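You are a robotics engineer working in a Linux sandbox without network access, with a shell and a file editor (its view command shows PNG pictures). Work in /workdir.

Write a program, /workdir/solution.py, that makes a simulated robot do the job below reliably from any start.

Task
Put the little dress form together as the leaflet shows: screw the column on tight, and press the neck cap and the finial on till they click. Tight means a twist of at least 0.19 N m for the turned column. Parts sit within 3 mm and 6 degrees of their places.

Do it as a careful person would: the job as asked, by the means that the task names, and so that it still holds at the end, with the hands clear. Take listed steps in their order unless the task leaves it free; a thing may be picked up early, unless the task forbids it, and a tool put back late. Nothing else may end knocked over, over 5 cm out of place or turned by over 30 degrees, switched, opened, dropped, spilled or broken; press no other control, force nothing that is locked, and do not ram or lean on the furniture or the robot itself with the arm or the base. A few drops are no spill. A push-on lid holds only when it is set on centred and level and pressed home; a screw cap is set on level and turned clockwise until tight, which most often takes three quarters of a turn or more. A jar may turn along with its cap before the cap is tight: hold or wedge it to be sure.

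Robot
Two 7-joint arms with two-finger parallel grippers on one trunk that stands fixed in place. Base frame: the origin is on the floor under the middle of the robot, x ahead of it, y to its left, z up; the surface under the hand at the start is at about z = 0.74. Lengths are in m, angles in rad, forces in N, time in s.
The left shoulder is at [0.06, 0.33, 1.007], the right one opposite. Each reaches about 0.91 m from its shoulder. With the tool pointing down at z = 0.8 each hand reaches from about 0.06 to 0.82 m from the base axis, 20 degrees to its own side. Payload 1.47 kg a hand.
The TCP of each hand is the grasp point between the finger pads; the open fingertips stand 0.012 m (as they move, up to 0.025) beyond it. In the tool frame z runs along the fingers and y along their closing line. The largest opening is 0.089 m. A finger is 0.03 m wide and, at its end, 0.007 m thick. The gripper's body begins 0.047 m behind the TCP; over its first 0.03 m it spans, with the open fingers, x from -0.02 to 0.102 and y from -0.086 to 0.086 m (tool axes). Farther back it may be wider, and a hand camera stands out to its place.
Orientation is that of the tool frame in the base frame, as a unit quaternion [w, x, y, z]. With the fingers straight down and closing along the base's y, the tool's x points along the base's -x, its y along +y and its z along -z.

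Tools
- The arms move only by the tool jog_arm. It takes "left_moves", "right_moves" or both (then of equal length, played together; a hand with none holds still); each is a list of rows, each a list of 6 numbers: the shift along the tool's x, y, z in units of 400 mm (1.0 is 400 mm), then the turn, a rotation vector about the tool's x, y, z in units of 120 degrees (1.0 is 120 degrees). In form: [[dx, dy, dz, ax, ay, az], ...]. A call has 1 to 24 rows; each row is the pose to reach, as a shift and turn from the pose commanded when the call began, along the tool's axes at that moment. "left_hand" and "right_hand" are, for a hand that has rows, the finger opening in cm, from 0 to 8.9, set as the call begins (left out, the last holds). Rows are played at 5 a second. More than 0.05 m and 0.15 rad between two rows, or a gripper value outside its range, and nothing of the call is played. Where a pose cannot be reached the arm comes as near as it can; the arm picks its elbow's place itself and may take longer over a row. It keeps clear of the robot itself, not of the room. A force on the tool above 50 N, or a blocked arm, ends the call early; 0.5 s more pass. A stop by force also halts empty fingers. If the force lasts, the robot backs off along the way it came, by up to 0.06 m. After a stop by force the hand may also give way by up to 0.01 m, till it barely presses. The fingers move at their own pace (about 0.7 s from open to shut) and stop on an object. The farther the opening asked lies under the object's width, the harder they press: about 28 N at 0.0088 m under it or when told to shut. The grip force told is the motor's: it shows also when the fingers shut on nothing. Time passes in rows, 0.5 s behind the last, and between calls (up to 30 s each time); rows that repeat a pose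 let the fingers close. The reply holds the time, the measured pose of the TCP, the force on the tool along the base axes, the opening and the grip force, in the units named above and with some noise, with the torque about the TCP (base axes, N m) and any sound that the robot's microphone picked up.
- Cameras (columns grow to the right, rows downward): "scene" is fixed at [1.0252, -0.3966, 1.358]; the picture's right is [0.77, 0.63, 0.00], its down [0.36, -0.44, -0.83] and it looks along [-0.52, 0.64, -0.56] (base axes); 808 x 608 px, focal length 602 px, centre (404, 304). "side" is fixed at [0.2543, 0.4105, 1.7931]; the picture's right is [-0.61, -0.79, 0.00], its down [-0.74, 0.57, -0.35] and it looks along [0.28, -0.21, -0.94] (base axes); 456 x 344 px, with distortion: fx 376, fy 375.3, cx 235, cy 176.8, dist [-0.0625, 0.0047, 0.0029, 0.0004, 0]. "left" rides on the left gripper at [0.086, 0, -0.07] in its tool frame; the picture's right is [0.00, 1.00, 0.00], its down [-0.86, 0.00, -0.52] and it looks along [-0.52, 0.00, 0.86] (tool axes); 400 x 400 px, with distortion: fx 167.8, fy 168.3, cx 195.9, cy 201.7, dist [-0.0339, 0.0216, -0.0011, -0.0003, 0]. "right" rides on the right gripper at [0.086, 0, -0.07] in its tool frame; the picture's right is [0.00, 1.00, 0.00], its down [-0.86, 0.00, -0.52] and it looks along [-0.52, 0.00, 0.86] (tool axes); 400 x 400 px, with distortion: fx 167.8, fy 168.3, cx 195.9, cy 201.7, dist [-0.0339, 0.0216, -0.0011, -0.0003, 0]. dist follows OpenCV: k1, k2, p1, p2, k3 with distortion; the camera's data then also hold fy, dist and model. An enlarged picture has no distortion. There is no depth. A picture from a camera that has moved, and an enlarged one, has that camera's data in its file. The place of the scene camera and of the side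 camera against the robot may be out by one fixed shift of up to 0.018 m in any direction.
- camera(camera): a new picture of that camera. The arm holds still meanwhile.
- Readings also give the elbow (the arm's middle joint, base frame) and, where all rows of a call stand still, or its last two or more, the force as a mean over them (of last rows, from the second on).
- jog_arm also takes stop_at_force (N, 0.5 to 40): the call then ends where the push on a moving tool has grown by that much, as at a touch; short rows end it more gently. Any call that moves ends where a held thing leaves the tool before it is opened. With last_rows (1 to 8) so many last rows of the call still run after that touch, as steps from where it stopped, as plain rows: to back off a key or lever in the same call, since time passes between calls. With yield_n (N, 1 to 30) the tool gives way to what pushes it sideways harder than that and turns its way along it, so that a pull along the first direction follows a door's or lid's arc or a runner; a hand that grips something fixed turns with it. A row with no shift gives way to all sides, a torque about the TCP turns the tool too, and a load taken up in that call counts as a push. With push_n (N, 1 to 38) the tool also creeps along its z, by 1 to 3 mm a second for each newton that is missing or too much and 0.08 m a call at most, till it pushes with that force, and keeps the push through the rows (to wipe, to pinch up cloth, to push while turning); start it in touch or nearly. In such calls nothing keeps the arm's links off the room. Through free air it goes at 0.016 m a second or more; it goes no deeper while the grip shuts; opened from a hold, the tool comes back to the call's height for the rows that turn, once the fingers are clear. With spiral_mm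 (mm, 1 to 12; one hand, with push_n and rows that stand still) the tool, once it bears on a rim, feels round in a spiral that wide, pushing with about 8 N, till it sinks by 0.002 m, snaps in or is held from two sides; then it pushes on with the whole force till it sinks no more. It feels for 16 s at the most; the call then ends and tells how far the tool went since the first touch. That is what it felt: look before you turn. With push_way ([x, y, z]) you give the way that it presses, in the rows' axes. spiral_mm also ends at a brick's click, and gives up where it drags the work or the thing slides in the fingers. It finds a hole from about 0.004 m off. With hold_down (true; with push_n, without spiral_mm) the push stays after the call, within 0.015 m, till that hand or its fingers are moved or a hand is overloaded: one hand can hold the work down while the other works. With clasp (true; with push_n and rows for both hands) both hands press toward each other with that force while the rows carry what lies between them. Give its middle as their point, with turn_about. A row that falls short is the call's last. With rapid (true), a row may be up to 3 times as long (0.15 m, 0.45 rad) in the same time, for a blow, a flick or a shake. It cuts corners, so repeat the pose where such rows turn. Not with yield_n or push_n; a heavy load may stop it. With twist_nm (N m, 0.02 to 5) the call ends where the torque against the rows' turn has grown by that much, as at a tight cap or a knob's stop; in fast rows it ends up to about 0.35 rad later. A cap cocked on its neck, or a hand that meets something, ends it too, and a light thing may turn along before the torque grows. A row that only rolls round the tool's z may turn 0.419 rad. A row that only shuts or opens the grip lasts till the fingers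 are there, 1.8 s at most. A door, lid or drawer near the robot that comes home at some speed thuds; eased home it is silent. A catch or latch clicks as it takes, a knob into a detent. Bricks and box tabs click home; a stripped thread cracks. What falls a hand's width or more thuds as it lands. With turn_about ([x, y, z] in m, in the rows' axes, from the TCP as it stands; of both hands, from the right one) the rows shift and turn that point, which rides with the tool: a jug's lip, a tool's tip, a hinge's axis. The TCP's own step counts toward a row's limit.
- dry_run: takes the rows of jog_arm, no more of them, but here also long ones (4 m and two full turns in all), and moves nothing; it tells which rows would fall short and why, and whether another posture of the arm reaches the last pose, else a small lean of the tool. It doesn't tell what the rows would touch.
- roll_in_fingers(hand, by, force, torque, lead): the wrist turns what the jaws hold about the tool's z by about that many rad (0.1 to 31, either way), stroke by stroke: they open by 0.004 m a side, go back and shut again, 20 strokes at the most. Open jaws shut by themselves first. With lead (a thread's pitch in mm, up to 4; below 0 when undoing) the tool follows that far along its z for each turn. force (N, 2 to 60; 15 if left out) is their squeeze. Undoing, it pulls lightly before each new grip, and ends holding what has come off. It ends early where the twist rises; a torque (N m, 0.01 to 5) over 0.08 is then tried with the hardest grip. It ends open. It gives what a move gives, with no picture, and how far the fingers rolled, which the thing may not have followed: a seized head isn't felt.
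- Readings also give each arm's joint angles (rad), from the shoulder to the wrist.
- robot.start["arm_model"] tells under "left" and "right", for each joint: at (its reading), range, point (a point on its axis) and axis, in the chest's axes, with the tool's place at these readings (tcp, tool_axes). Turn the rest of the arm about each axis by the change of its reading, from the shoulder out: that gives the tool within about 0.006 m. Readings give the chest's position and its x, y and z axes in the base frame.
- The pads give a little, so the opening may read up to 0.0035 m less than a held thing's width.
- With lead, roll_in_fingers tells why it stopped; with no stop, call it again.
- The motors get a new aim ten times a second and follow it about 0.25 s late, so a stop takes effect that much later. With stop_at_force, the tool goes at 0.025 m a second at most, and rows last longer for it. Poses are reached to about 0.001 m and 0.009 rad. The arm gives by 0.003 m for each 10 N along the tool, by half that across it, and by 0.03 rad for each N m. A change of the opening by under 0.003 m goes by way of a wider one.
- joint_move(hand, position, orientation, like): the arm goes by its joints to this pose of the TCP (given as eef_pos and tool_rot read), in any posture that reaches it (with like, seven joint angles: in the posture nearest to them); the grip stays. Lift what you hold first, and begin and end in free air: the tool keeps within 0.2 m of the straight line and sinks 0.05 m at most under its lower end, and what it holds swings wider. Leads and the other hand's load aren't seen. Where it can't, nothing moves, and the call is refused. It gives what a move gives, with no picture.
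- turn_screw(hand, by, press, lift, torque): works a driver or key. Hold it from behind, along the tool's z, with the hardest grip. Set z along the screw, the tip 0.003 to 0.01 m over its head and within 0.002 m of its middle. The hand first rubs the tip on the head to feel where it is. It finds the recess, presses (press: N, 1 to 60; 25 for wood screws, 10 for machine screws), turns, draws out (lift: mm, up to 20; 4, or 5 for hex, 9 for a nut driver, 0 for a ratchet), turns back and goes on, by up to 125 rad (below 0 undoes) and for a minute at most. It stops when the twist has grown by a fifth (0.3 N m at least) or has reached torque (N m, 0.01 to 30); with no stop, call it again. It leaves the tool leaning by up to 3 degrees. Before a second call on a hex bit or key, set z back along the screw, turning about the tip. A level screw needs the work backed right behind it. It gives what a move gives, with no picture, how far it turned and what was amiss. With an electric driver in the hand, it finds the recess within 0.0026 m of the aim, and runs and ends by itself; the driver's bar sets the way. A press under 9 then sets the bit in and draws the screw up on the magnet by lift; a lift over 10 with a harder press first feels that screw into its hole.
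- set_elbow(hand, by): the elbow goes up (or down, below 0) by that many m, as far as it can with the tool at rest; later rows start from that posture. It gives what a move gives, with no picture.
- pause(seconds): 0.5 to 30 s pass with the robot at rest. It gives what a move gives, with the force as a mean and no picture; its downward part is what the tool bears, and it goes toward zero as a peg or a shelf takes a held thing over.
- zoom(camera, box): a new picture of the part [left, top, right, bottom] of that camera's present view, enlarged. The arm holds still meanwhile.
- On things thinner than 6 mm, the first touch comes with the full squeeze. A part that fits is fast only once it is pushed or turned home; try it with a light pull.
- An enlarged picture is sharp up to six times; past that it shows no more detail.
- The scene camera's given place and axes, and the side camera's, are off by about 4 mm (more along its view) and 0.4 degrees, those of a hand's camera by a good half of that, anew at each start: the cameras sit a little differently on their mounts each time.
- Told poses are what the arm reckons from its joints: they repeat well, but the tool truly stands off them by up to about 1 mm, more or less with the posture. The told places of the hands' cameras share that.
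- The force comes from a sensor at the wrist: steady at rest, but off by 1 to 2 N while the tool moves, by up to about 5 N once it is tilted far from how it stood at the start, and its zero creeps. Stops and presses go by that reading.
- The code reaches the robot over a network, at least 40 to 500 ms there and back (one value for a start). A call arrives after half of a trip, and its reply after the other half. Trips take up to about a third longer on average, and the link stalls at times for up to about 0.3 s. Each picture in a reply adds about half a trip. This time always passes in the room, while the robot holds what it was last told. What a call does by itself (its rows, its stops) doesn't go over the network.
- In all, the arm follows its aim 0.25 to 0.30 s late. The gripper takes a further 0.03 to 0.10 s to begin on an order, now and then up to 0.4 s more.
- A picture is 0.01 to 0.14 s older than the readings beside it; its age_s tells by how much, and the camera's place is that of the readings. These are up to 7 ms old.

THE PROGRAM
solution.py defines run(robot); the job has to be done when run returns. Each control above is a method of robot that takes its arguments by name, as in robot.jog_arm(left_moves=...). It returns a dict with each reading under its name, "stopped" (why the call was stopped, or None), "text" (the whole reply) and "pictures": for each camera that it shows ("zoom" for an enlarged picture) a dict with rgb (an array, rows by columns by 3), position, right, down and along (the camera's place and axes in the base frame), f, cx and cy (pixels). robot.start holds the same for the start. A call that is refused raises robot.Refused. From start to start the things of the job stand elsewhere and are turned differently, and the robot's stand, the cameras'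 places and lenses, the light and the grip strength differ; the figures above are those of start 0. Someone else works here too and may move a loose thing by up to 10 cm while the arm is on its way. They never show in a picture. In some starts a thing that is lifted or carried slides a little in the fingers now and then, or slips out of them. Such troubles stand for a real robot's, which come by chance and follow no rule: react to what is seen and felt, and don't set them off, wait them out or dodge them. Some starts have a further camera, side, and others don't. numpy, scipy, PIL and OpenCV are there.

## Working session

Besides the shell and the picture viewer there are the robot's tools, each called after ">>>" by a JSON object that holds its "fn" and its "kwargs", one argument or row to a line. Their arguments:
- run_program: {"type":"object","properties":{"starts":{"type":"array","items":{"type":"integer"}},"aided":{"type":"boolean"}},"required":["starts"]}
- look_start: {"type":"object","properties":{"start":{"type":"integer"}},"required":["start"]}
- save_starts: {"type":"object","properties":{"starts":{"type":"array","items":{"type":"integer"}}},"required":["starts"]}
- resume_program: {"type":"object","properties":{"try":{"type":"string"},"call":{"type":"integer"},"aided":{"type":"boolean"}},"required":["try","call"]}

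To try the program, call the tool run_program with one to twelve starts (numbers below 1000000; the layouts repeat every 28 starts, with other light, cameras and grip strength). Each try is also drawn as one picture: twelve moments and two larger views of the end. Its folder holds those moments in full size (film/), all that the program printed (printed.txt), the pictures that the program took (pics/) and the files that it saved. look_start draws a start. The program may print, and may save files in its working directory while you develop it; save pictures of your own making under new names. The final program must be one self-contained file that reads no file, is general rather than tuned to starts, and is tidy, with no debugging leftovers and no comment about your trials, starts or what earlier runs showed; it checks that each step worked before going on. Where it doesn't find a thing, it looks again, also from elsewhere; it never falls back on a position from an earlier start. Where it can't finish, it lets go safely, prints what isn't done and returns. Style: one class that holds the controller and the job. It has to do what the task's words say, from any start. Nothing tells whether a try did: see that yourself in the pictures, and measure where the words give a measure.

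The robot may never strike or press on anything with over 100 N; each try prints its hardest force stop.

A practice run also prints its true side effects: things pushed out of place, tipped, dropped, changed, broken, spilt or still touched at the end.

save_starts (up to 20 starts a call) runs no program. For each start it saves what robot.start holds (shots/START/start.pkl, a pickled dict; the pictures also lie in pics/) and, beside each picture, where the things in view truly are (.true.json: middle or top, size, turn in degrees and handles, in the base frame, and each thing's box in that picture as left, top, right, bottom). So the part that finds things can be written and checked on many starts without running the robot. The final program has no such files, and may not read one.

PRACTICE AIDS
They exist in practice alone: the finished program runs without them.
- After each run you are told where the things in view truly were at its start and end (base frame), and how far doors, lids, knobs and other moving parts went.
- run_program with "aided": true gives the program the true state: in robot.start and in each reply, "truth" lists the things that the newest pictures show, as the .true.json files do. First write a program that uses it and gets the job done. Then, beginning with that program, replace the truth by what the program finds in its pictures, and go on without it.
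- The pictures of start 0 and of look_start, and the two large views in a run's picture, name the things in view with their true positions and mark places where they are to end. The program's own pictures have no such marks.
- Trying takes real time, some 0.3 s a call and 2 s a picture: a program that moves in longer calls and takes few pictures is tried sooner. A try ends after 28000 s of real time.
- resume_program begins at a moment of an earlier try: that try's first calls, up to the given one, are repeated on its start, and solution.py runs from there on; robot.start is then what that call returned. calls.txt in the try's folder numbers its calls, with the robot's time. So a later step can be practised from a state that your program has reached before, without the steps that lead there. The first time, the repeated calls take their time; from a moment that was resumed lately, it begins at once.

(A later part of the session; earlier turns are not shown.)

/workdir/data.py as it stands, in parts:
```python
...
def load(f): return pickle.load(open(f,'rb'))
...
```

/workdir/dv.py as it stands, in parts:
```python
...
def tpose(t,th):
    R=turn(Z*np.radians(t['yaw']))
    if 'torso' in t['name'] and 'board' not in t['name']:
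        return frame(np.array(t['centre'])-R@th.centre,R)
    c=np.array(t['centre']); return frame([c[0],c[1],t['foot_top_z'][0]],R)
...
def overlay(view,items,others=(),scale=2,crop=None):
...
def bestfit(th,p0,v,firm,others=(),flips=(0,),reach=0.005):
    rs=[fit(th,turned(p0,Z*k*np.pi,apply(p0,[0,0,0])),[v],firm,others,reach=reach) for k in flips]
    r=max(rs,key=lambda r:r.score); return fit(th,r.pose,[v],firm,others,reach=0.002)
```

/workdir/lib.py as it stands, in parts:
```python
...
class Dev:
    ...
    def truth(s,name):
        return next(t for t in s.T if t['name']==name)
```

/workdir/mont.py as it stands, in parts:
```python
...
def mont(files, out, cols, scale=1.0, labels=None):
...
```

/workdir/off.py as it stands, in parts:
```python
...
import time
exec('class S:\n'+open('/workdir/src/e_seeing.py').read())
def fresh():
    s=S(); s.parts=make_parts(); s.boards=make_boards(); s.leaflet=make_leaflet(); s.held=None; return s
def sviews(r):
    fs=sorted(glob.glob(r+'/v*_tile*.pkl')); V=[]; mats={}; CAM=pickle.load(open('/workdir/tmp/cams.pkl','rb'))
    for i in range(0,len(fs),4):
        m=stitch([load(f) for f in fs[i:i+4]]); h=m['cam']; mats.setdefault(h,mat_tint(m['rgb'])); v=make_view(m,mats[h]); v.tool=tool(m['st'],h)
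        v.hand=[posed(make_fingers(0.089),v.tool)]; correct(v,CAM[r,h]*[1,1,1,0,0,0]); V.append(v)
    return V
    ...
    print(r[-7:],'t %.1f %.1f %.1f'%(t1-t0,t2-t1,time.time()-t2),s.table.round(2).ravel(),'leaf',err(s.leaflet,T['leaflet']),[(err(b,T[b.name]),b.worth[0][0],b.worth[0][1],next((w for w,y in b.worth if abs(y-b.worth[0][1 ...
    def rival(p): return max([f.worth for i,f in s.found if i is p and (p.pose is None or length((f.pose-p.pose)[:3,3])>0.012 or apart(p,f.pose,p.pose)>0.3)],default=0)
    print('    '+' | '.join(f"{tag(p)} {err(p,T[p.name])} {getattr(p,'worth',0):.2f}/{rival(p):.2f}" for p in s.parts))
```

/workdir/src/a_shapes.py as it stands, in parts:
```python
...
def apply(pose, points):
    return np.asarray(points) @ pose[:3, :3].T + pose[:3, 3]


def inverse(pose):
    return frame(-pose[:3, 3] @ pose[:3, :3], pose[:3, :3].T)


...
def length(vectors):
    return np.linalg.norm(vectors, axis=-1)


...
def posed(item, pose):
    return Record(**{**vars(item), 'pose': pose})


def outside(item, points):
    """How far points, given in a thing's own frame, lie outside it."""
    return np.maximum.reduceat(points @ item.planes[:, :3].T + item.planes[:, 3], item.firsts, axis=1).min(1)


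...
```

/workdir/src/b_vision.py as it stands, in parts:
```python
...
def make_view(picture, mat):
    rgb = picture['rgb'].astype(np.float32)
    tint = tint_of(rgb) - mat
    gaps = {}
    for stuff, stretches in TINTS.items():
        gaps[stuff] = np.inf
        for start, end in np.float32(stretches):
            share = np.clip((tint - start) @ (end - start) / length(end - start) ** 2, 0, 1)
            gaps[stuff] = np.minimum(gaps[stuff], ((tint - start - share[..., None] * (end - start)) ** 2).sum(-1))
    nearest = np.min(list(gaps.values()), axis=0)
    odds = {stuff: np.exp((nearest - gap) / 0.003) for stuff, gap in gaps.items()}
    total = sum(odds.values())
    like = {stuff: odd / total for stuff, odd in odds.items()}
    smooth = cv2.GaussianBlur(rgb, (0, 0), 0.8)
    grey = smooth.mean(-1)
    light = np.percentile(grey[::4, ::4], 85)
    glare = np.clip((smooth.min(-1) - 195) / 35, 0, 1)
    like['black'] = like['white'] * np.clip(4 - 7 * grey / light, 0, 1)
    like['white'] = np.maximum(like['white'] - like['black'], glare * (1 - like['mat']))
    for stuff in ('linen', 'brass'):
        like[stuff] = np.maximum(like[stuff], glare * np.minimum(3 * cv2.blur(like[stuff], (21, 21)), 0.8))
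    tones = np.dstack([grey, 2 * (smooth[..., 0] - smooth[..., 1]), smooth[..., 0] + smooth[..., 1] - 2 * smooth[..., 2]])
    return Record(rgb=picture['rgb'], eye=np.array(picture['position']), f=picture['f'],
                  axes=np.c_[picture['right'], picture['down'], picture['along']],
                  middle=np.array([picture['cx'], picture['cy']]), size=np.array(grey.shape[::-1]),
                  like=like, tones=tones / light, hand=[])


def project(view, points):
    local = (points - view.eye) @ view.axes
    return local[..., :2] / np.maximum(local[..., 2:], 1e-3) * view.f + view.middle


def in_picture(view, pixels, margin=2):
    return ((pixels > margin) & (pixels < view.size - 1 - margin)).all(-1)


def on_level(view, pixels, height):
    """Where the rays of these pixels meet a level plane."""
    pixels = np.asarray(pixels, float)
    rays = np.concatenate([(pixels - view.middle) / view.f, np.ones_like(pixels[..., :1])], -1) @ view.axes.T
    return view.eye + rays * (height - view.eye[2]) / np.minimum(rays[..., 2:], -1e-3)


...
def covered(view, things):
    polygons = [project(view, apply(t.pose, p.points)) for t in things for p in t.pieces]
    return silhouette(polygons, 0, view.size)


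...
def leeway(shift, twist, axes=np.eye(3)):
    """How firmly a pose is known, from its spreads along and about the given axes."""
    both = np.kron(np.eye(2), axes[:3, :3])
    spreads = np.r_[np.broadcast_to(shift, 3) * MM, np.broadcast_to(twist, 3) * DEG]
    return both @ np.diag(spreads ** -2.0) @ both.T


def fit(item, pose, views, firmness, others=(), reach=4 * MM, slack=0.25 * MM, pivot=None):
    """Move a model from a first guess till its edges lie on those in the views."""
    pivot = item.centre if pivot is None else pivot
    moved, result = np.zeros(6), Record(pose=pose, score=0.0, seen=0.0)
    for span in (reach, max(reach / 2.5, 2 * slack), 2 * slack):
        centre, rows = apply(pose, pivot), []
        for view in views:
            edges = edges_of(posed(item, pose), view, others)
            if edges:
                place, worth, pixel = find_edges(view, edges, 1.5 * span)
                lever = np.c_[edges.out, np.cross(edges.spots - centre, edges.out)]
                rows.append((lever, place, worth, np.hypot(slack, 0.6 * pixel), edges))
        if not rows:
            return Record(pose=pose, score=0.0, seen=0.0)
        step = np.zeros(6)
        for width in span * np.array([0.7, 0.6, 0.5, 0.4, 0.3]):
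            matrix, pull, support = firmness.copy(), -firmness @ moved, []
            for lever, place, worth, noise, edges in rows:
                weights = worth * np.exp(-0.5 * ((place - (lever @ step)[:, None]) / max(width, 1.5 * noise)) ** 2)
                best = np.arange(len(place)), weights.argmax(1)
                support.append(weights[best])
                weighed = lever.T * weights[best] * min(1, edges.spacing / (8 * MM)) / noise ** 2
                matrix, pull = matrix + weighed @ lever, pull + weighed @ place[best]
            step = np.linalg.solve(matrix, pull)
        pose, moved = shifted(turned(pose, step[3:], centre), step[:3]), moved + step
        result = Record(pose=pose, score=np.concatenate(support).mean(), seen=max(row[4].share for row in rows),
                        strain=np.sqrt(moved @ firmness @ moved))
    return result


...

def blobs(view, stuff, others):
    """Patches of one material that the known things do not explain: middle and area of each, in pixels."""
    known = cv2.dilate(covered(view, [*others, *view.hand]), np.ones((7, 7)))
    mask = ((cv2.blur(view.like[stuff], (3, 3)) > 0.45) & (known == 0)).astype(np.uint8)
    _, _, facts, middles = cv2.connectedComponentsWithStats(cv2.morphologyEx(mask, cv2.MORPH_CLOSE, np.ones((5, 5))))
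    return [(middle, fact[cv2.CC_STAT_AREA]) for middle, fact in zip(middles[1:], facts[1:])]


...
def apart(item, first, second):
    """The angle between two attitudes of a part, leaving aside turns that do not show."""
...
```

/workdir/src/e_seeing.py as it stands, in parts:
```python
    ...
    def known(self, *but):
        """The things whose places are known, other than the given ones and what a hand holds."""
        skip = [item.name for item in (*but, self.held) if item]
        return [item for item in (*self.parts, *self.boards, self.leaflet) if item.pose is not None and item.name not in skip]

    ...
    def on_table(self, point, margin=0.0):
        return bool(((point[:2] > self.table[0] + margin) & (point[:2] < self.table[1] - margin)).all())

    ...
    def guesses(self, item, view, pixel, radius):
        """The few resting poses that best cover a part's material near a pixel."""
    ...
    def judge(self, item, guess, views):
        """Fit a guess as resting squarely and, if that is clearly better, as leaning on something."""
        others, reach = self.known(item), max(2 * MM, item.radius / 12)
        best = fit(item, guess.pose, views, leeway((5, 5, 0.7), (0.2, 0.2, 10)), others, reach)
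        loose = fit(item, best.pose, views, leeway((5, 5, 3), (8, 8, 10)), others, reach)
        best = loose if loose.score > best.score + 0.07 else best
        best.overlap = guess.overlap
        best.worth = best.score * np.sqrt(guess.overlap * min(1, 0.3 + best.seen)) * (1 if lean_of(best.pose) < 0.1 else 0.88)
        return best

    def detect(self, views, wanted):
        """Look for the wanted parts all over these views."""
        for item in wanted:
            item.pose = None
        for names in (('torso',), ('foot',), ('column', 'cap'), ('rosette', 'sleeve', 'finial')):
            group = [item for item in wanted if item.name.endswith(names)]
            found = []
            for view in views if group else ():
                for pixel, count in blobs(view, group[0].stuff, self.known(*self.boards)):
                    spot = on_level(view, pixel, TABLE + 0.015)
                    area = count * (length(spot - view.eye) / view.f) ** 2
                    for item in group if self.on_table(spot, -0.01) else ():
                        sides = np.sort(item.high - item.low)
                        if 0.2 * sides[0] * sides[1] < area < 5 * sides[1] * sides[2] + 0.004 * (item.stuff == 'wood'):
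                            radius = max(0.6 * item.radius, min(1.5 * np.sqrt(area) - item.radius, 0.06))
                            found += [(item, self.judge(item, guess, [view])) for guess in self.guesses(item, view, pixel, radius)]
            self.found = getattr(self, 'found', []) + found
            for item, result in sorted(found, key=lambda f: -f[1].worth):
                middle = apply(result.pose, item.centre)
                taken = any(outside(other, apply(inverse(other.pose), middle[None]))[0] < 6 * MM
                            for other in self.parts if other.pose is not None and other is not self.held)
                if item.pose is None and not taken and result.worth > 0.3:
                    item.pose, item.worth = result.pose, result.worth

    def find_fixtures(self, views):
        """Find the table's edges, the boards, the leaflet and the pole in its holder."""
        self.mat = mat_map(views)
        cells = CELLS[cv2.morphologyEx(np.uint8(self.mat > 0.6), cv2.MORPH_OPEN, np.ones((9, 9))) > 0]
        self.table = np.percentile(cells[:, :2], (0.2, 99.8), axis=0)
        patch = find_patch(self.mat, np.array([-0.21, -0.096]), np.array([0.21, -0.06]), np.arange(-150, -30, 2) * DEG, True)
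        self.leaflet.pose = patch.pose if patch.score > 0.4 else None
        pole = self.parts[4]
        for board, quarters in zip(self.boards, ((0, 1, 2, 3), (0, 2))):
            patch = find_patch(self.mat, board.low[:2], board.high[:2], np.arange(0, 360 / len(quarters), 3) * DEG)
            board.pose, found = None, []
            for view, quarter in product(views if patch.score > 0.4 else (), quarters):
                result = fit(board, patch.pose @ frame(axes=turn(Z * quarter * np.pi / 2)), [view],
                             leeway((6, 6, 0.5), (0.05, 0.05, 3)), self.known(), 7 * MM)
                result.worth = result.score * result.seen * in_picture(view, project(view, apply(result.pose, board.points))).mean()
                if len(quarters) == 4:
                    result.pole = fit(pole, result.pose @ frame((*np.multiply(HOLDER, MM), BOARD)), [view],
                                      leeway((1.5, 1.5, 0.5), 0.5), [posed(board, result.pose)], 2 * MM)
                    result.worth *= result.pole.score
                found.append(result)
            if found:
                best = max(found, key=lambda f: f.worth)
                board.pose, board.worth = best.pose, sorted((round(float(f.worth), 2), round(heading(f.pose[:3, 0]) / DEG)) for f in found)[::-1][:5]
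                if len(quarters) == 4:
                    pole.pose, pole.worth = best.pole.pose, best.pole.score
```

```bash
cd /workdir && python - <<'E'
v=open('src/b_vision.py').read()
v=v.replace("""    for stuff in ('linen', 'brass'):
        like[stuff] = np.maximum(like[stuff], glare * np.minimum(3 * cv2.blur(like[stuff], (21, 21)), 0.8))
""","""    for stuff, least in (('linen', 0.55), ('brass', 0)):
        like[stuff] = np.maximum(like[stuff], glare * np.clip(3 * cv2.blur(like[stuff], (21, 21)), least, 0.8))
""")
open('src/b_vision.py','w').write(v)
s=open('src/e_seeing.py').read()
a=s.index("    def detect("); b=s.index("    def find_fixtures(")
s=s[:a]+'''    def sightings(self, group, view):
        """What each patch of a view could be, among a group of parts of one material."""
        for pixel, count in blobs(view, group[0].stuff, self.known(*self.boards)):
            spot = on_level(view, pixel, TABLE + 0.015)
            area = count * (length(spot - view.eye) / view.f) ** 2
            for item in group if self.on_table(spot, -0.01) else ():
                sides = np.sort(item.high - item.low)
                if 0.2 * sides[0] * sides[1] < area < 5 * sides[1] * sides[2] + 0.004 * (item.stuff == 'wood'):
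                    radius = max(0.6 * item.radius, min(1.5 * np.sqrt(area) - item.radius, 0.06))
                    yield from ((item, self.judge(item, guess, [view])) for guess in self.guesses(item, view, pixel, radius))

    def cross_check(self, item, result, views):
        """The worth of a sighting over all the views that should show it; each may be a little off."""
        fits = [fit(item, result.pose, [view], leeway((3, 3, 1), 1), self.known(item), 5 * MM) for view in views]
        shares = [f.seen * in_picture(view, project(view, apply(f.pose, item.points))).mean() ** 2 for f, view in zip(fits, views)]
        scores = [f.score for f in fits]
        return result.worth * np.average([*scores, 0.8 * result.score], weights=[*shares, 0.2]) / result.score

    def detect(self, views, wanted):
        """Look for the wanted parts all over these views."""
        for item in wanted:
            item.pose = None
        for names in (('torso',), ('foot',), ('column', 'cap'), ('rosette', 'sleeve', 'finial')):
            group = [item for item in wanted if item.name.endswith(names)]
            found = [sighting for view in views if group for sighting in self.sightings(group, view)]
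            found = [(self.cross_check(item, result, views), item, result.pose) for item, result in found if result.worth > 0.25]
            self.found = getattr(self, 'found', []) + found
            for worth, item, pose in sorted(found, key=lambda f: -f[0]):
                taken = any(outside(other, apply(inverse(other.pose) @ pose, item.centre[None]))[0] < 6 * MM
                            for other in self.parts if other.pose is not None and other is not self.held)
                if item.pose is None and not taken and worth > 0.25:
                    item.pose, item.worth = pose, worth

'''+s[b:]
open('src/e_seeing.py','w').write(s)
o=open('off.py').read()
o=o.replace("max([f.worth for i,f in s.found if i is p and (p.pose is None or length((f.pose-p.pose)[:3,3])>0.012 or apart(p,f.pose,p.pose)>0.3)],default=0)","max([w for w,i,f in s.found if i is p and (p.pose is None or length(apply(f,p.centre)-apply(p.pose,p.centre))>0.02 or apart(p,f,p.pose)>0.5)],default=0)")
open('off.py','w').write(o)
E
export OMP_NUM_THREADS=1 OPENBLAS_NUM_THREADS=1; (python off.py 0 > tmp/o0 2>&1 & python off.py 1 > tmp/o1 2>&1; wait); cat tmp/o0 tmp/o1 | sed 's/\[ 0.*//'
```

```text
_start0 t 1.4 0.6 26.7 
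    stufoo 4 0.63/0.56 | crofoo 1 0.66/0.57 | braros 2 0.68/0.26 | turcol 3 0.70/0.53 | stepol 4 0.73/0.00 | brasle 2 0.66/0.33 | lintor 2 0.47/0.36 | neccap 2 0.79/0.72 | brafin 2 0.66/0.53
_start2 t 1.3 0.6 16.9 
    stufoo 2 0.66/0.57 | crofoo 3 t4 0.65/0.58 | braros 3 0.64/0.33 | turcol 2 0.71/0.52 | stepol 4 0.77/0.00 | brasle 5 0.82/0.40 | lintor 2 0.56/0.44 | neccap 2 0.84/0.80 | brafin 2 0.70/0.55
start34 t 1.2 0.6 16.1 
    stufoo 5 0.72/0.62 | crofoo 3 0.72/0.67 | braros 2 0.66/0.32 | turcol 2 0.61/0.48 | stepol 2 0.79/0.00 | brasle 3 0.65/0.35 | lintor 3 0.54/0.39 | neccap 4 0.82/0.78 | brafin 3 0.61/0.51
start37 t 1.2 0.6 20.6 
    stufoo 3 0.68/0.60 | crofoo 8 t-3 0.70/0.64 | braros 3 0.64/0.27 | turcol 7 0.70/0.54 | stepol 5 0.68/0.00 | brasle 6 0.79/0.35 | lintor 3 y-2 0.46/0.31 | neccap 3 0.54/0.51 | brafin 2 0.64/0.43
start40 t 0.9 0.5 16.3 
    stufoo 2 0.71/0.67 | crofoo 2 0.77/0.64 | braros 2 0.66/0.36 | turcol 1 0.71/0.55 | stepol 1 0.75/0.00 | brasle 2 0.76/0.39 | lintor 0 0.52/0.39 | neccap 1 0.82/0.79 | brafin 1 0.73/0.53
_start5 t 1.1 0.5 16.2 
    stufoo 4 0.43/0.77 | crofoo 2 0.81/0.53 | braros 3 0.63/0.42 | turcol 3 0.62/0.48 | stepol 2 0.75/0.00 | brasle 2 0.76/0.41 | lintor 1 0.53/0.41 | neccap 3 0.80/0.76 | brafin 2 0.75/0.46
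start10 t 1.3 0.6 16.6 
    stufoo 1 0.63/0.66 | crofoo 2 0.72/0.59 | braros 1 0.68/0.29 | turcol 1 0.69/0.56 | stepol 1 0.80/0.00 | brasle 3 0.80/0.44 | lintor 2 0.51/0.39 | neccap 2 t180 0.78/0.77 | brafin 2 0.69/0.45
start29 t 1.1 0.5 30.3 
    stufoo 3 0.64/0.55 | crofoo 3 0.68/0.57 | braros 3 0.68/0.30 | turcol 3 0.70/0.54 | stepol 3 0.65/0.00 | brasle 2 0.67/0.33 | lintor 3 0.55/0.42 | neccap 4 t180 0.79/0.79 | brafin 3 0.67/0.43
start35 t 1.2 0.6 21.1 
    stufoo 1 0.61/0.60 | crofoo 2 0.72/0.55 | braros 1 0.76/0.48 | turcol 2 0.77/0.62 | stepol 2 0.81/0.00 | brasle 2 0.66/0.35 | lintor 1 0.51/0.40 | neccap 1 0.81/0.79 | brafin 1 0.71/0.50
_start4 t 0.9 0.4 17.3 
    stufoo 4 0.59/0.59 | crofoo 4 0.70/0.55 | braros 3 0.69/0.37 | turcol 3 0.70/0.57 | stepol 3 0.80/0.00 | brasle 3 0.60/0.35 | lintor 2 0.56/0.35 | neccap 2 0.82/0.78 | brafin 2 0.70/0.53
start41 t 1.2 0.6 17.5 
    stufoo 3 0.58/0.59 | crofoo 5 0.73/0.51 | braros 6 0.61/0.34 | turcol 4 0.72/0.56 | stepol 4 0.69/0.00 | brasle 3 0.75/0.37 | lintor 2 0.48/0.38 | neccap 2 0.80/0.57 | brafin 2 0.73/0.43
_start8 t 1.1 0.5 14.2 
    stufoo 4 0.66/0.65 | crofoo 5 t-3 0.71/0.59 | braros 4 0.62/0.36 | turcol 7 0.75/0.59 | stepol 3 0.78/0.00 | brasle 3 0.80/0.45 | lintor NONE 0.00/0.00 | neccap 4 0.83/0.77 | brafin 3 0.77/0.44
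```

```bash
cd /workdir && python - <<'E'
v=open('src/b_vision.py').read()
v=v.replace('''        result = Record(pose=pose, score=np.concatenate(support).mean(), seen=max(row[4].share for row in rows),
                        strain=np.sqrt(moved @ firmness @ moved))''','''        support, outline = np.concatenate(support), np.concatenate([row[4].stuff == item.stuff for row in rows])
        result = Record(pose=pose, score=support.mean(), merit=support.sum() / (0.4 + 0.6 * outline).sum(),
                        seen=max(row[4].share for row in rows))''')
v=v.replace("    moved, result = np.zeros(6), Record(pose=pose, score=0.0, seen=0.0)\n","    moved = np.zeros(6)\n").replace("return Record(pose=pose, score=0.0, seen=0.0)","return Record(pose=pose, score=0.0, merit=0.0, seen=0.0)")
v=v.replace('''def blobs(view, stuff, others):
    """Patches of one material that the known things do not explain: middle and area of each, in pixels."""
    known = cv2.dilate(covered(view, [*others, *view.hand]), np.ones((7, 7)))
    mask = ((cv2.blur(view.like[stuff], (3, 3)) > 0.45) & (known == 0)).astype(np.uint8)''','''def blobs(view, stuff, others, table):
    """Patches of one material on the table that the known things do not explain: middle and area of each."""
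    known = cv2.dilate(covered(view, [*others, *view.hand]), np.ones((7, 7)))
    spots = on_level(view, np.dstack(np.meshgrid(*map(np.arange, view.size))), TABLE)[..., :2]
    within = ((spots > table[0]) & (spots < table[1])).all(-1)
    mask = np.uint8((cv2.blur(view.like[stuff], (3, 3)) > 0.45) & (known == 0) & within)''')
open('src/b_vision.py','w').write(v)
s=open('src/e_seeing.py').read()
s=s.replace("self.known(*self.boards)):\n            spot","self.known(*self.boards), self.table):\n            spot").replace("for item in group if self.on_table(spot, -0.01) else ():","for item in group:")
s=s.replace("best.worth = best.score * np.sqrt","best.worth = best.merit * np.sqrt")
s=s.replace("scores = [f.score for f in fits]\n        return result.worth * np.average([*scores, 0.8 * result.score], weights=[*shares, 0.2]) / result.score","merits = [f.merit / result.merit for f in fits]\n        return result.worth * np.average([*merits, 0.8], weights=[*shares, 0.2])")
open('src/e_seeing.py','w').write(s)
E
export OMP_NUM_THREADS=1 OPENBLAS_NUM_THREADS=1; (python off.py 0 > tmp/o0 2>&1 & python off.py 1 > tmp/o1 2>&1; wait); cat tmp/o0 tmp/o1 | grep -v "^_\?start"
```

```text
    stufoo 4 0.68/0.60 | crofoo 1 0.69/0.60 | braros 2 0.89/0.34 | turcol 3 0.89/0.66 | stepol 4 0.73/0.00 | brasle 2 0.96/0.48 | lintor 2 0.57/0.44 | neccap 2 1.04/0.74 | brafin 2 0.77/0.60
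    stufoo 2 0.69/0.59 | crofoo 3 t4 0.67/0.60 | braros 3 0.89/0.43 | turcol 2 0.90/0.64 | stepol 4 0.77/0.00 | brasle 5 1.18/0.58 | lintor 2 0.65/0.51 | neccap 2 1.07/0.80 | brafin 2 0.82/0.61
    stufoo 5 0.76/0.66 | crofoo 3 0.75/0.69 | braros 2 0.90/0.41 | turcol 2 0.78/0.58 | stepol 2 0.79/0.00 | brasle 3 0.97/0.51 | lintor 3 0.64/0.47 | neccap 4 1.03/0.78 | brafin 3 0.71/0.59
    stufoo 3 0.71/0.63 | crofoo 8 t-3 0.73/0.67 | braros 3 0.88/0.35 | turcol 7 0.89/0.66 | stepol 5 0.68/0.00 | brasle 6 1.15/0.52 | lintor 3 y-2 0.54/0.36 | neccap 3 0.68/0.54 | brafin 2 0.74/0.49
    stufoo 2 0.77/0.72 | crofoo 2 0.80/0.67 | braros 2 0.91/0.46 | turcol 1 0.90/0.68 | stepol 1 0.75/0.00 | brasle 2 1.12/0.58 | lintor 0 0.61/0.46 | neccap 1 1.04/0.79 | brafin 1 0.85/0.54
    stufoo 4 0.47/0.80 | crofoo 2 0.85/0.55 | braros 3 0.86/0.55 | turcol 3 0.80/0.59 | stepol 2 0.75/0.00 | brasle 2 1.11/0.60 | lintor 2 0.62/0.48 | neccap 3 1.01/0.76 | brafin 2 0.87/0.53
    stufoo 1 0.67/0.70 | crofoo 2 0.75/0.61 | braros 1 0.93/0.38 | turcol 1 0.81/0.66 | stepol 1 0.80/0.00 | brasle 3 1.16/0.61 | lintor 2 0.61/0.46 | neccap 1 0.97/0.78 | brafin 2 0.81/0.53
    stufoo 3 0.68/0.59 | crofoo 3 0.71/0.59 | braros 3 0.94/0.39 | turcol 3 0.90/0.66 | stepol 3 0.65/0.00 | brasle 2 0.98/0.49 | lintor 3 0.64/0.48 | neccap 4 1.00/0.79 | brafin 3 0.78/0.49
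    stufoo 1 0.66/0.63 | crofoo 2 0.74/0.58 | braros 1 1.04/0.64 | turcol 2 0.95/0.75 | stepol 2 0.81/0.00 | brasle 2 0.98/0.51 | lintor 1 0.61/0.48 | neccap 1 1.04/0.79 | brafin 1 0.83/0.59
    stufoo 4 0.64/0.62 | crofoo 4 0.73/0.57 | braros 3 0.93/0.50 | turcol 3 0.89/0.70 | stepol 3 0.80/0.00 | brasle 3 0.90/0.51 | lintor 2 0.66/0.41 | neccap 2 1.03/0.78 | brafin 2 0.80/0.62
    stufoo 3 0.61/0.64 | crofoo 5 0.76/0.52 | braros 6 0.83/0.47 | turcol 4 0.92/0.69 | stepol 4 0.69/0.00 | brasle 3 1.10/0.55 | lintor 2 0.57/0.45 | neccap 2 0.97/0.70 | brafin 2 0.86/0.50
    stufoo 4 0.70/0.69 | crofoo 5 t-3 0.74/0.62 | braros 4 0.84/0.48 | turcol 7 0.97/0.73 | stepol 3 0.78/0.00 | brasle 3 1.16/0.66 | lintor NONE 0.00/0.00 | neccap 4 1.05/0.77 | brafin 3 0.92/0.51
```

```bash
cd /workdir && cat > t12.py <<'E'
from off import *
ims=[]
for r,ks in (('5',(1,3)),('41',(1,3)),('10',(0,2))):
    r='/workdir/runs/011_start'+r; V=sviews(r); s=fresh(); T=json.load(open(r+'/truth.json')); th=s.parts[0]
    for k in ks:
        res=bestfit(th,tpose(T[th.name],th),V[k],leeway((4,4,1),(.3,.3,3))); ims.append(overlay(V[k],[posed(th,res.pose)],scale=3,crop=400))
r='/workdir/runs/011_start8'; V=sviews(r); s=fresh(); s.find_fixtures(V)
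for v in V[2:]:
    ims.append(np.uint8(255*np.dstack([v.like['wood'],v.like['brass'],v.like['linen']]))[::2,::2])
    print([(b.round(),n) for b,n in blobs(v,'linen',s.known(*s.boards),s.table) if n>500])
    for pixel,n in blobs(v,'linen',s.known(*s.boards),s.table):
        if n>500: print([round(float(f.overlap),2) for f in s.guesses(s.parts[6],v,pixel,0.06)])
mont(ims,'tmp/a.png',4)
E
python t12.py
```

```text
[(array([387., 315.]), np.int32(21427)), (array([177., 481.]), np.int32(1043)), (array([345., 526.]), np.int32(13025))]
[0.42, 0.41, 0.41, 0.4, 0.4]
[]
[0.57, 0.56, 0.56, 0.55, 0.55]
[(array([413., 455.]), np.int32(21911)), (array([ 19., 471.]), np.int32(8357)), (array([252., 505.]), np.int32(987))]
[0.59, 0.59, 0.58, 0.58, 0.58]
[]
[]
```

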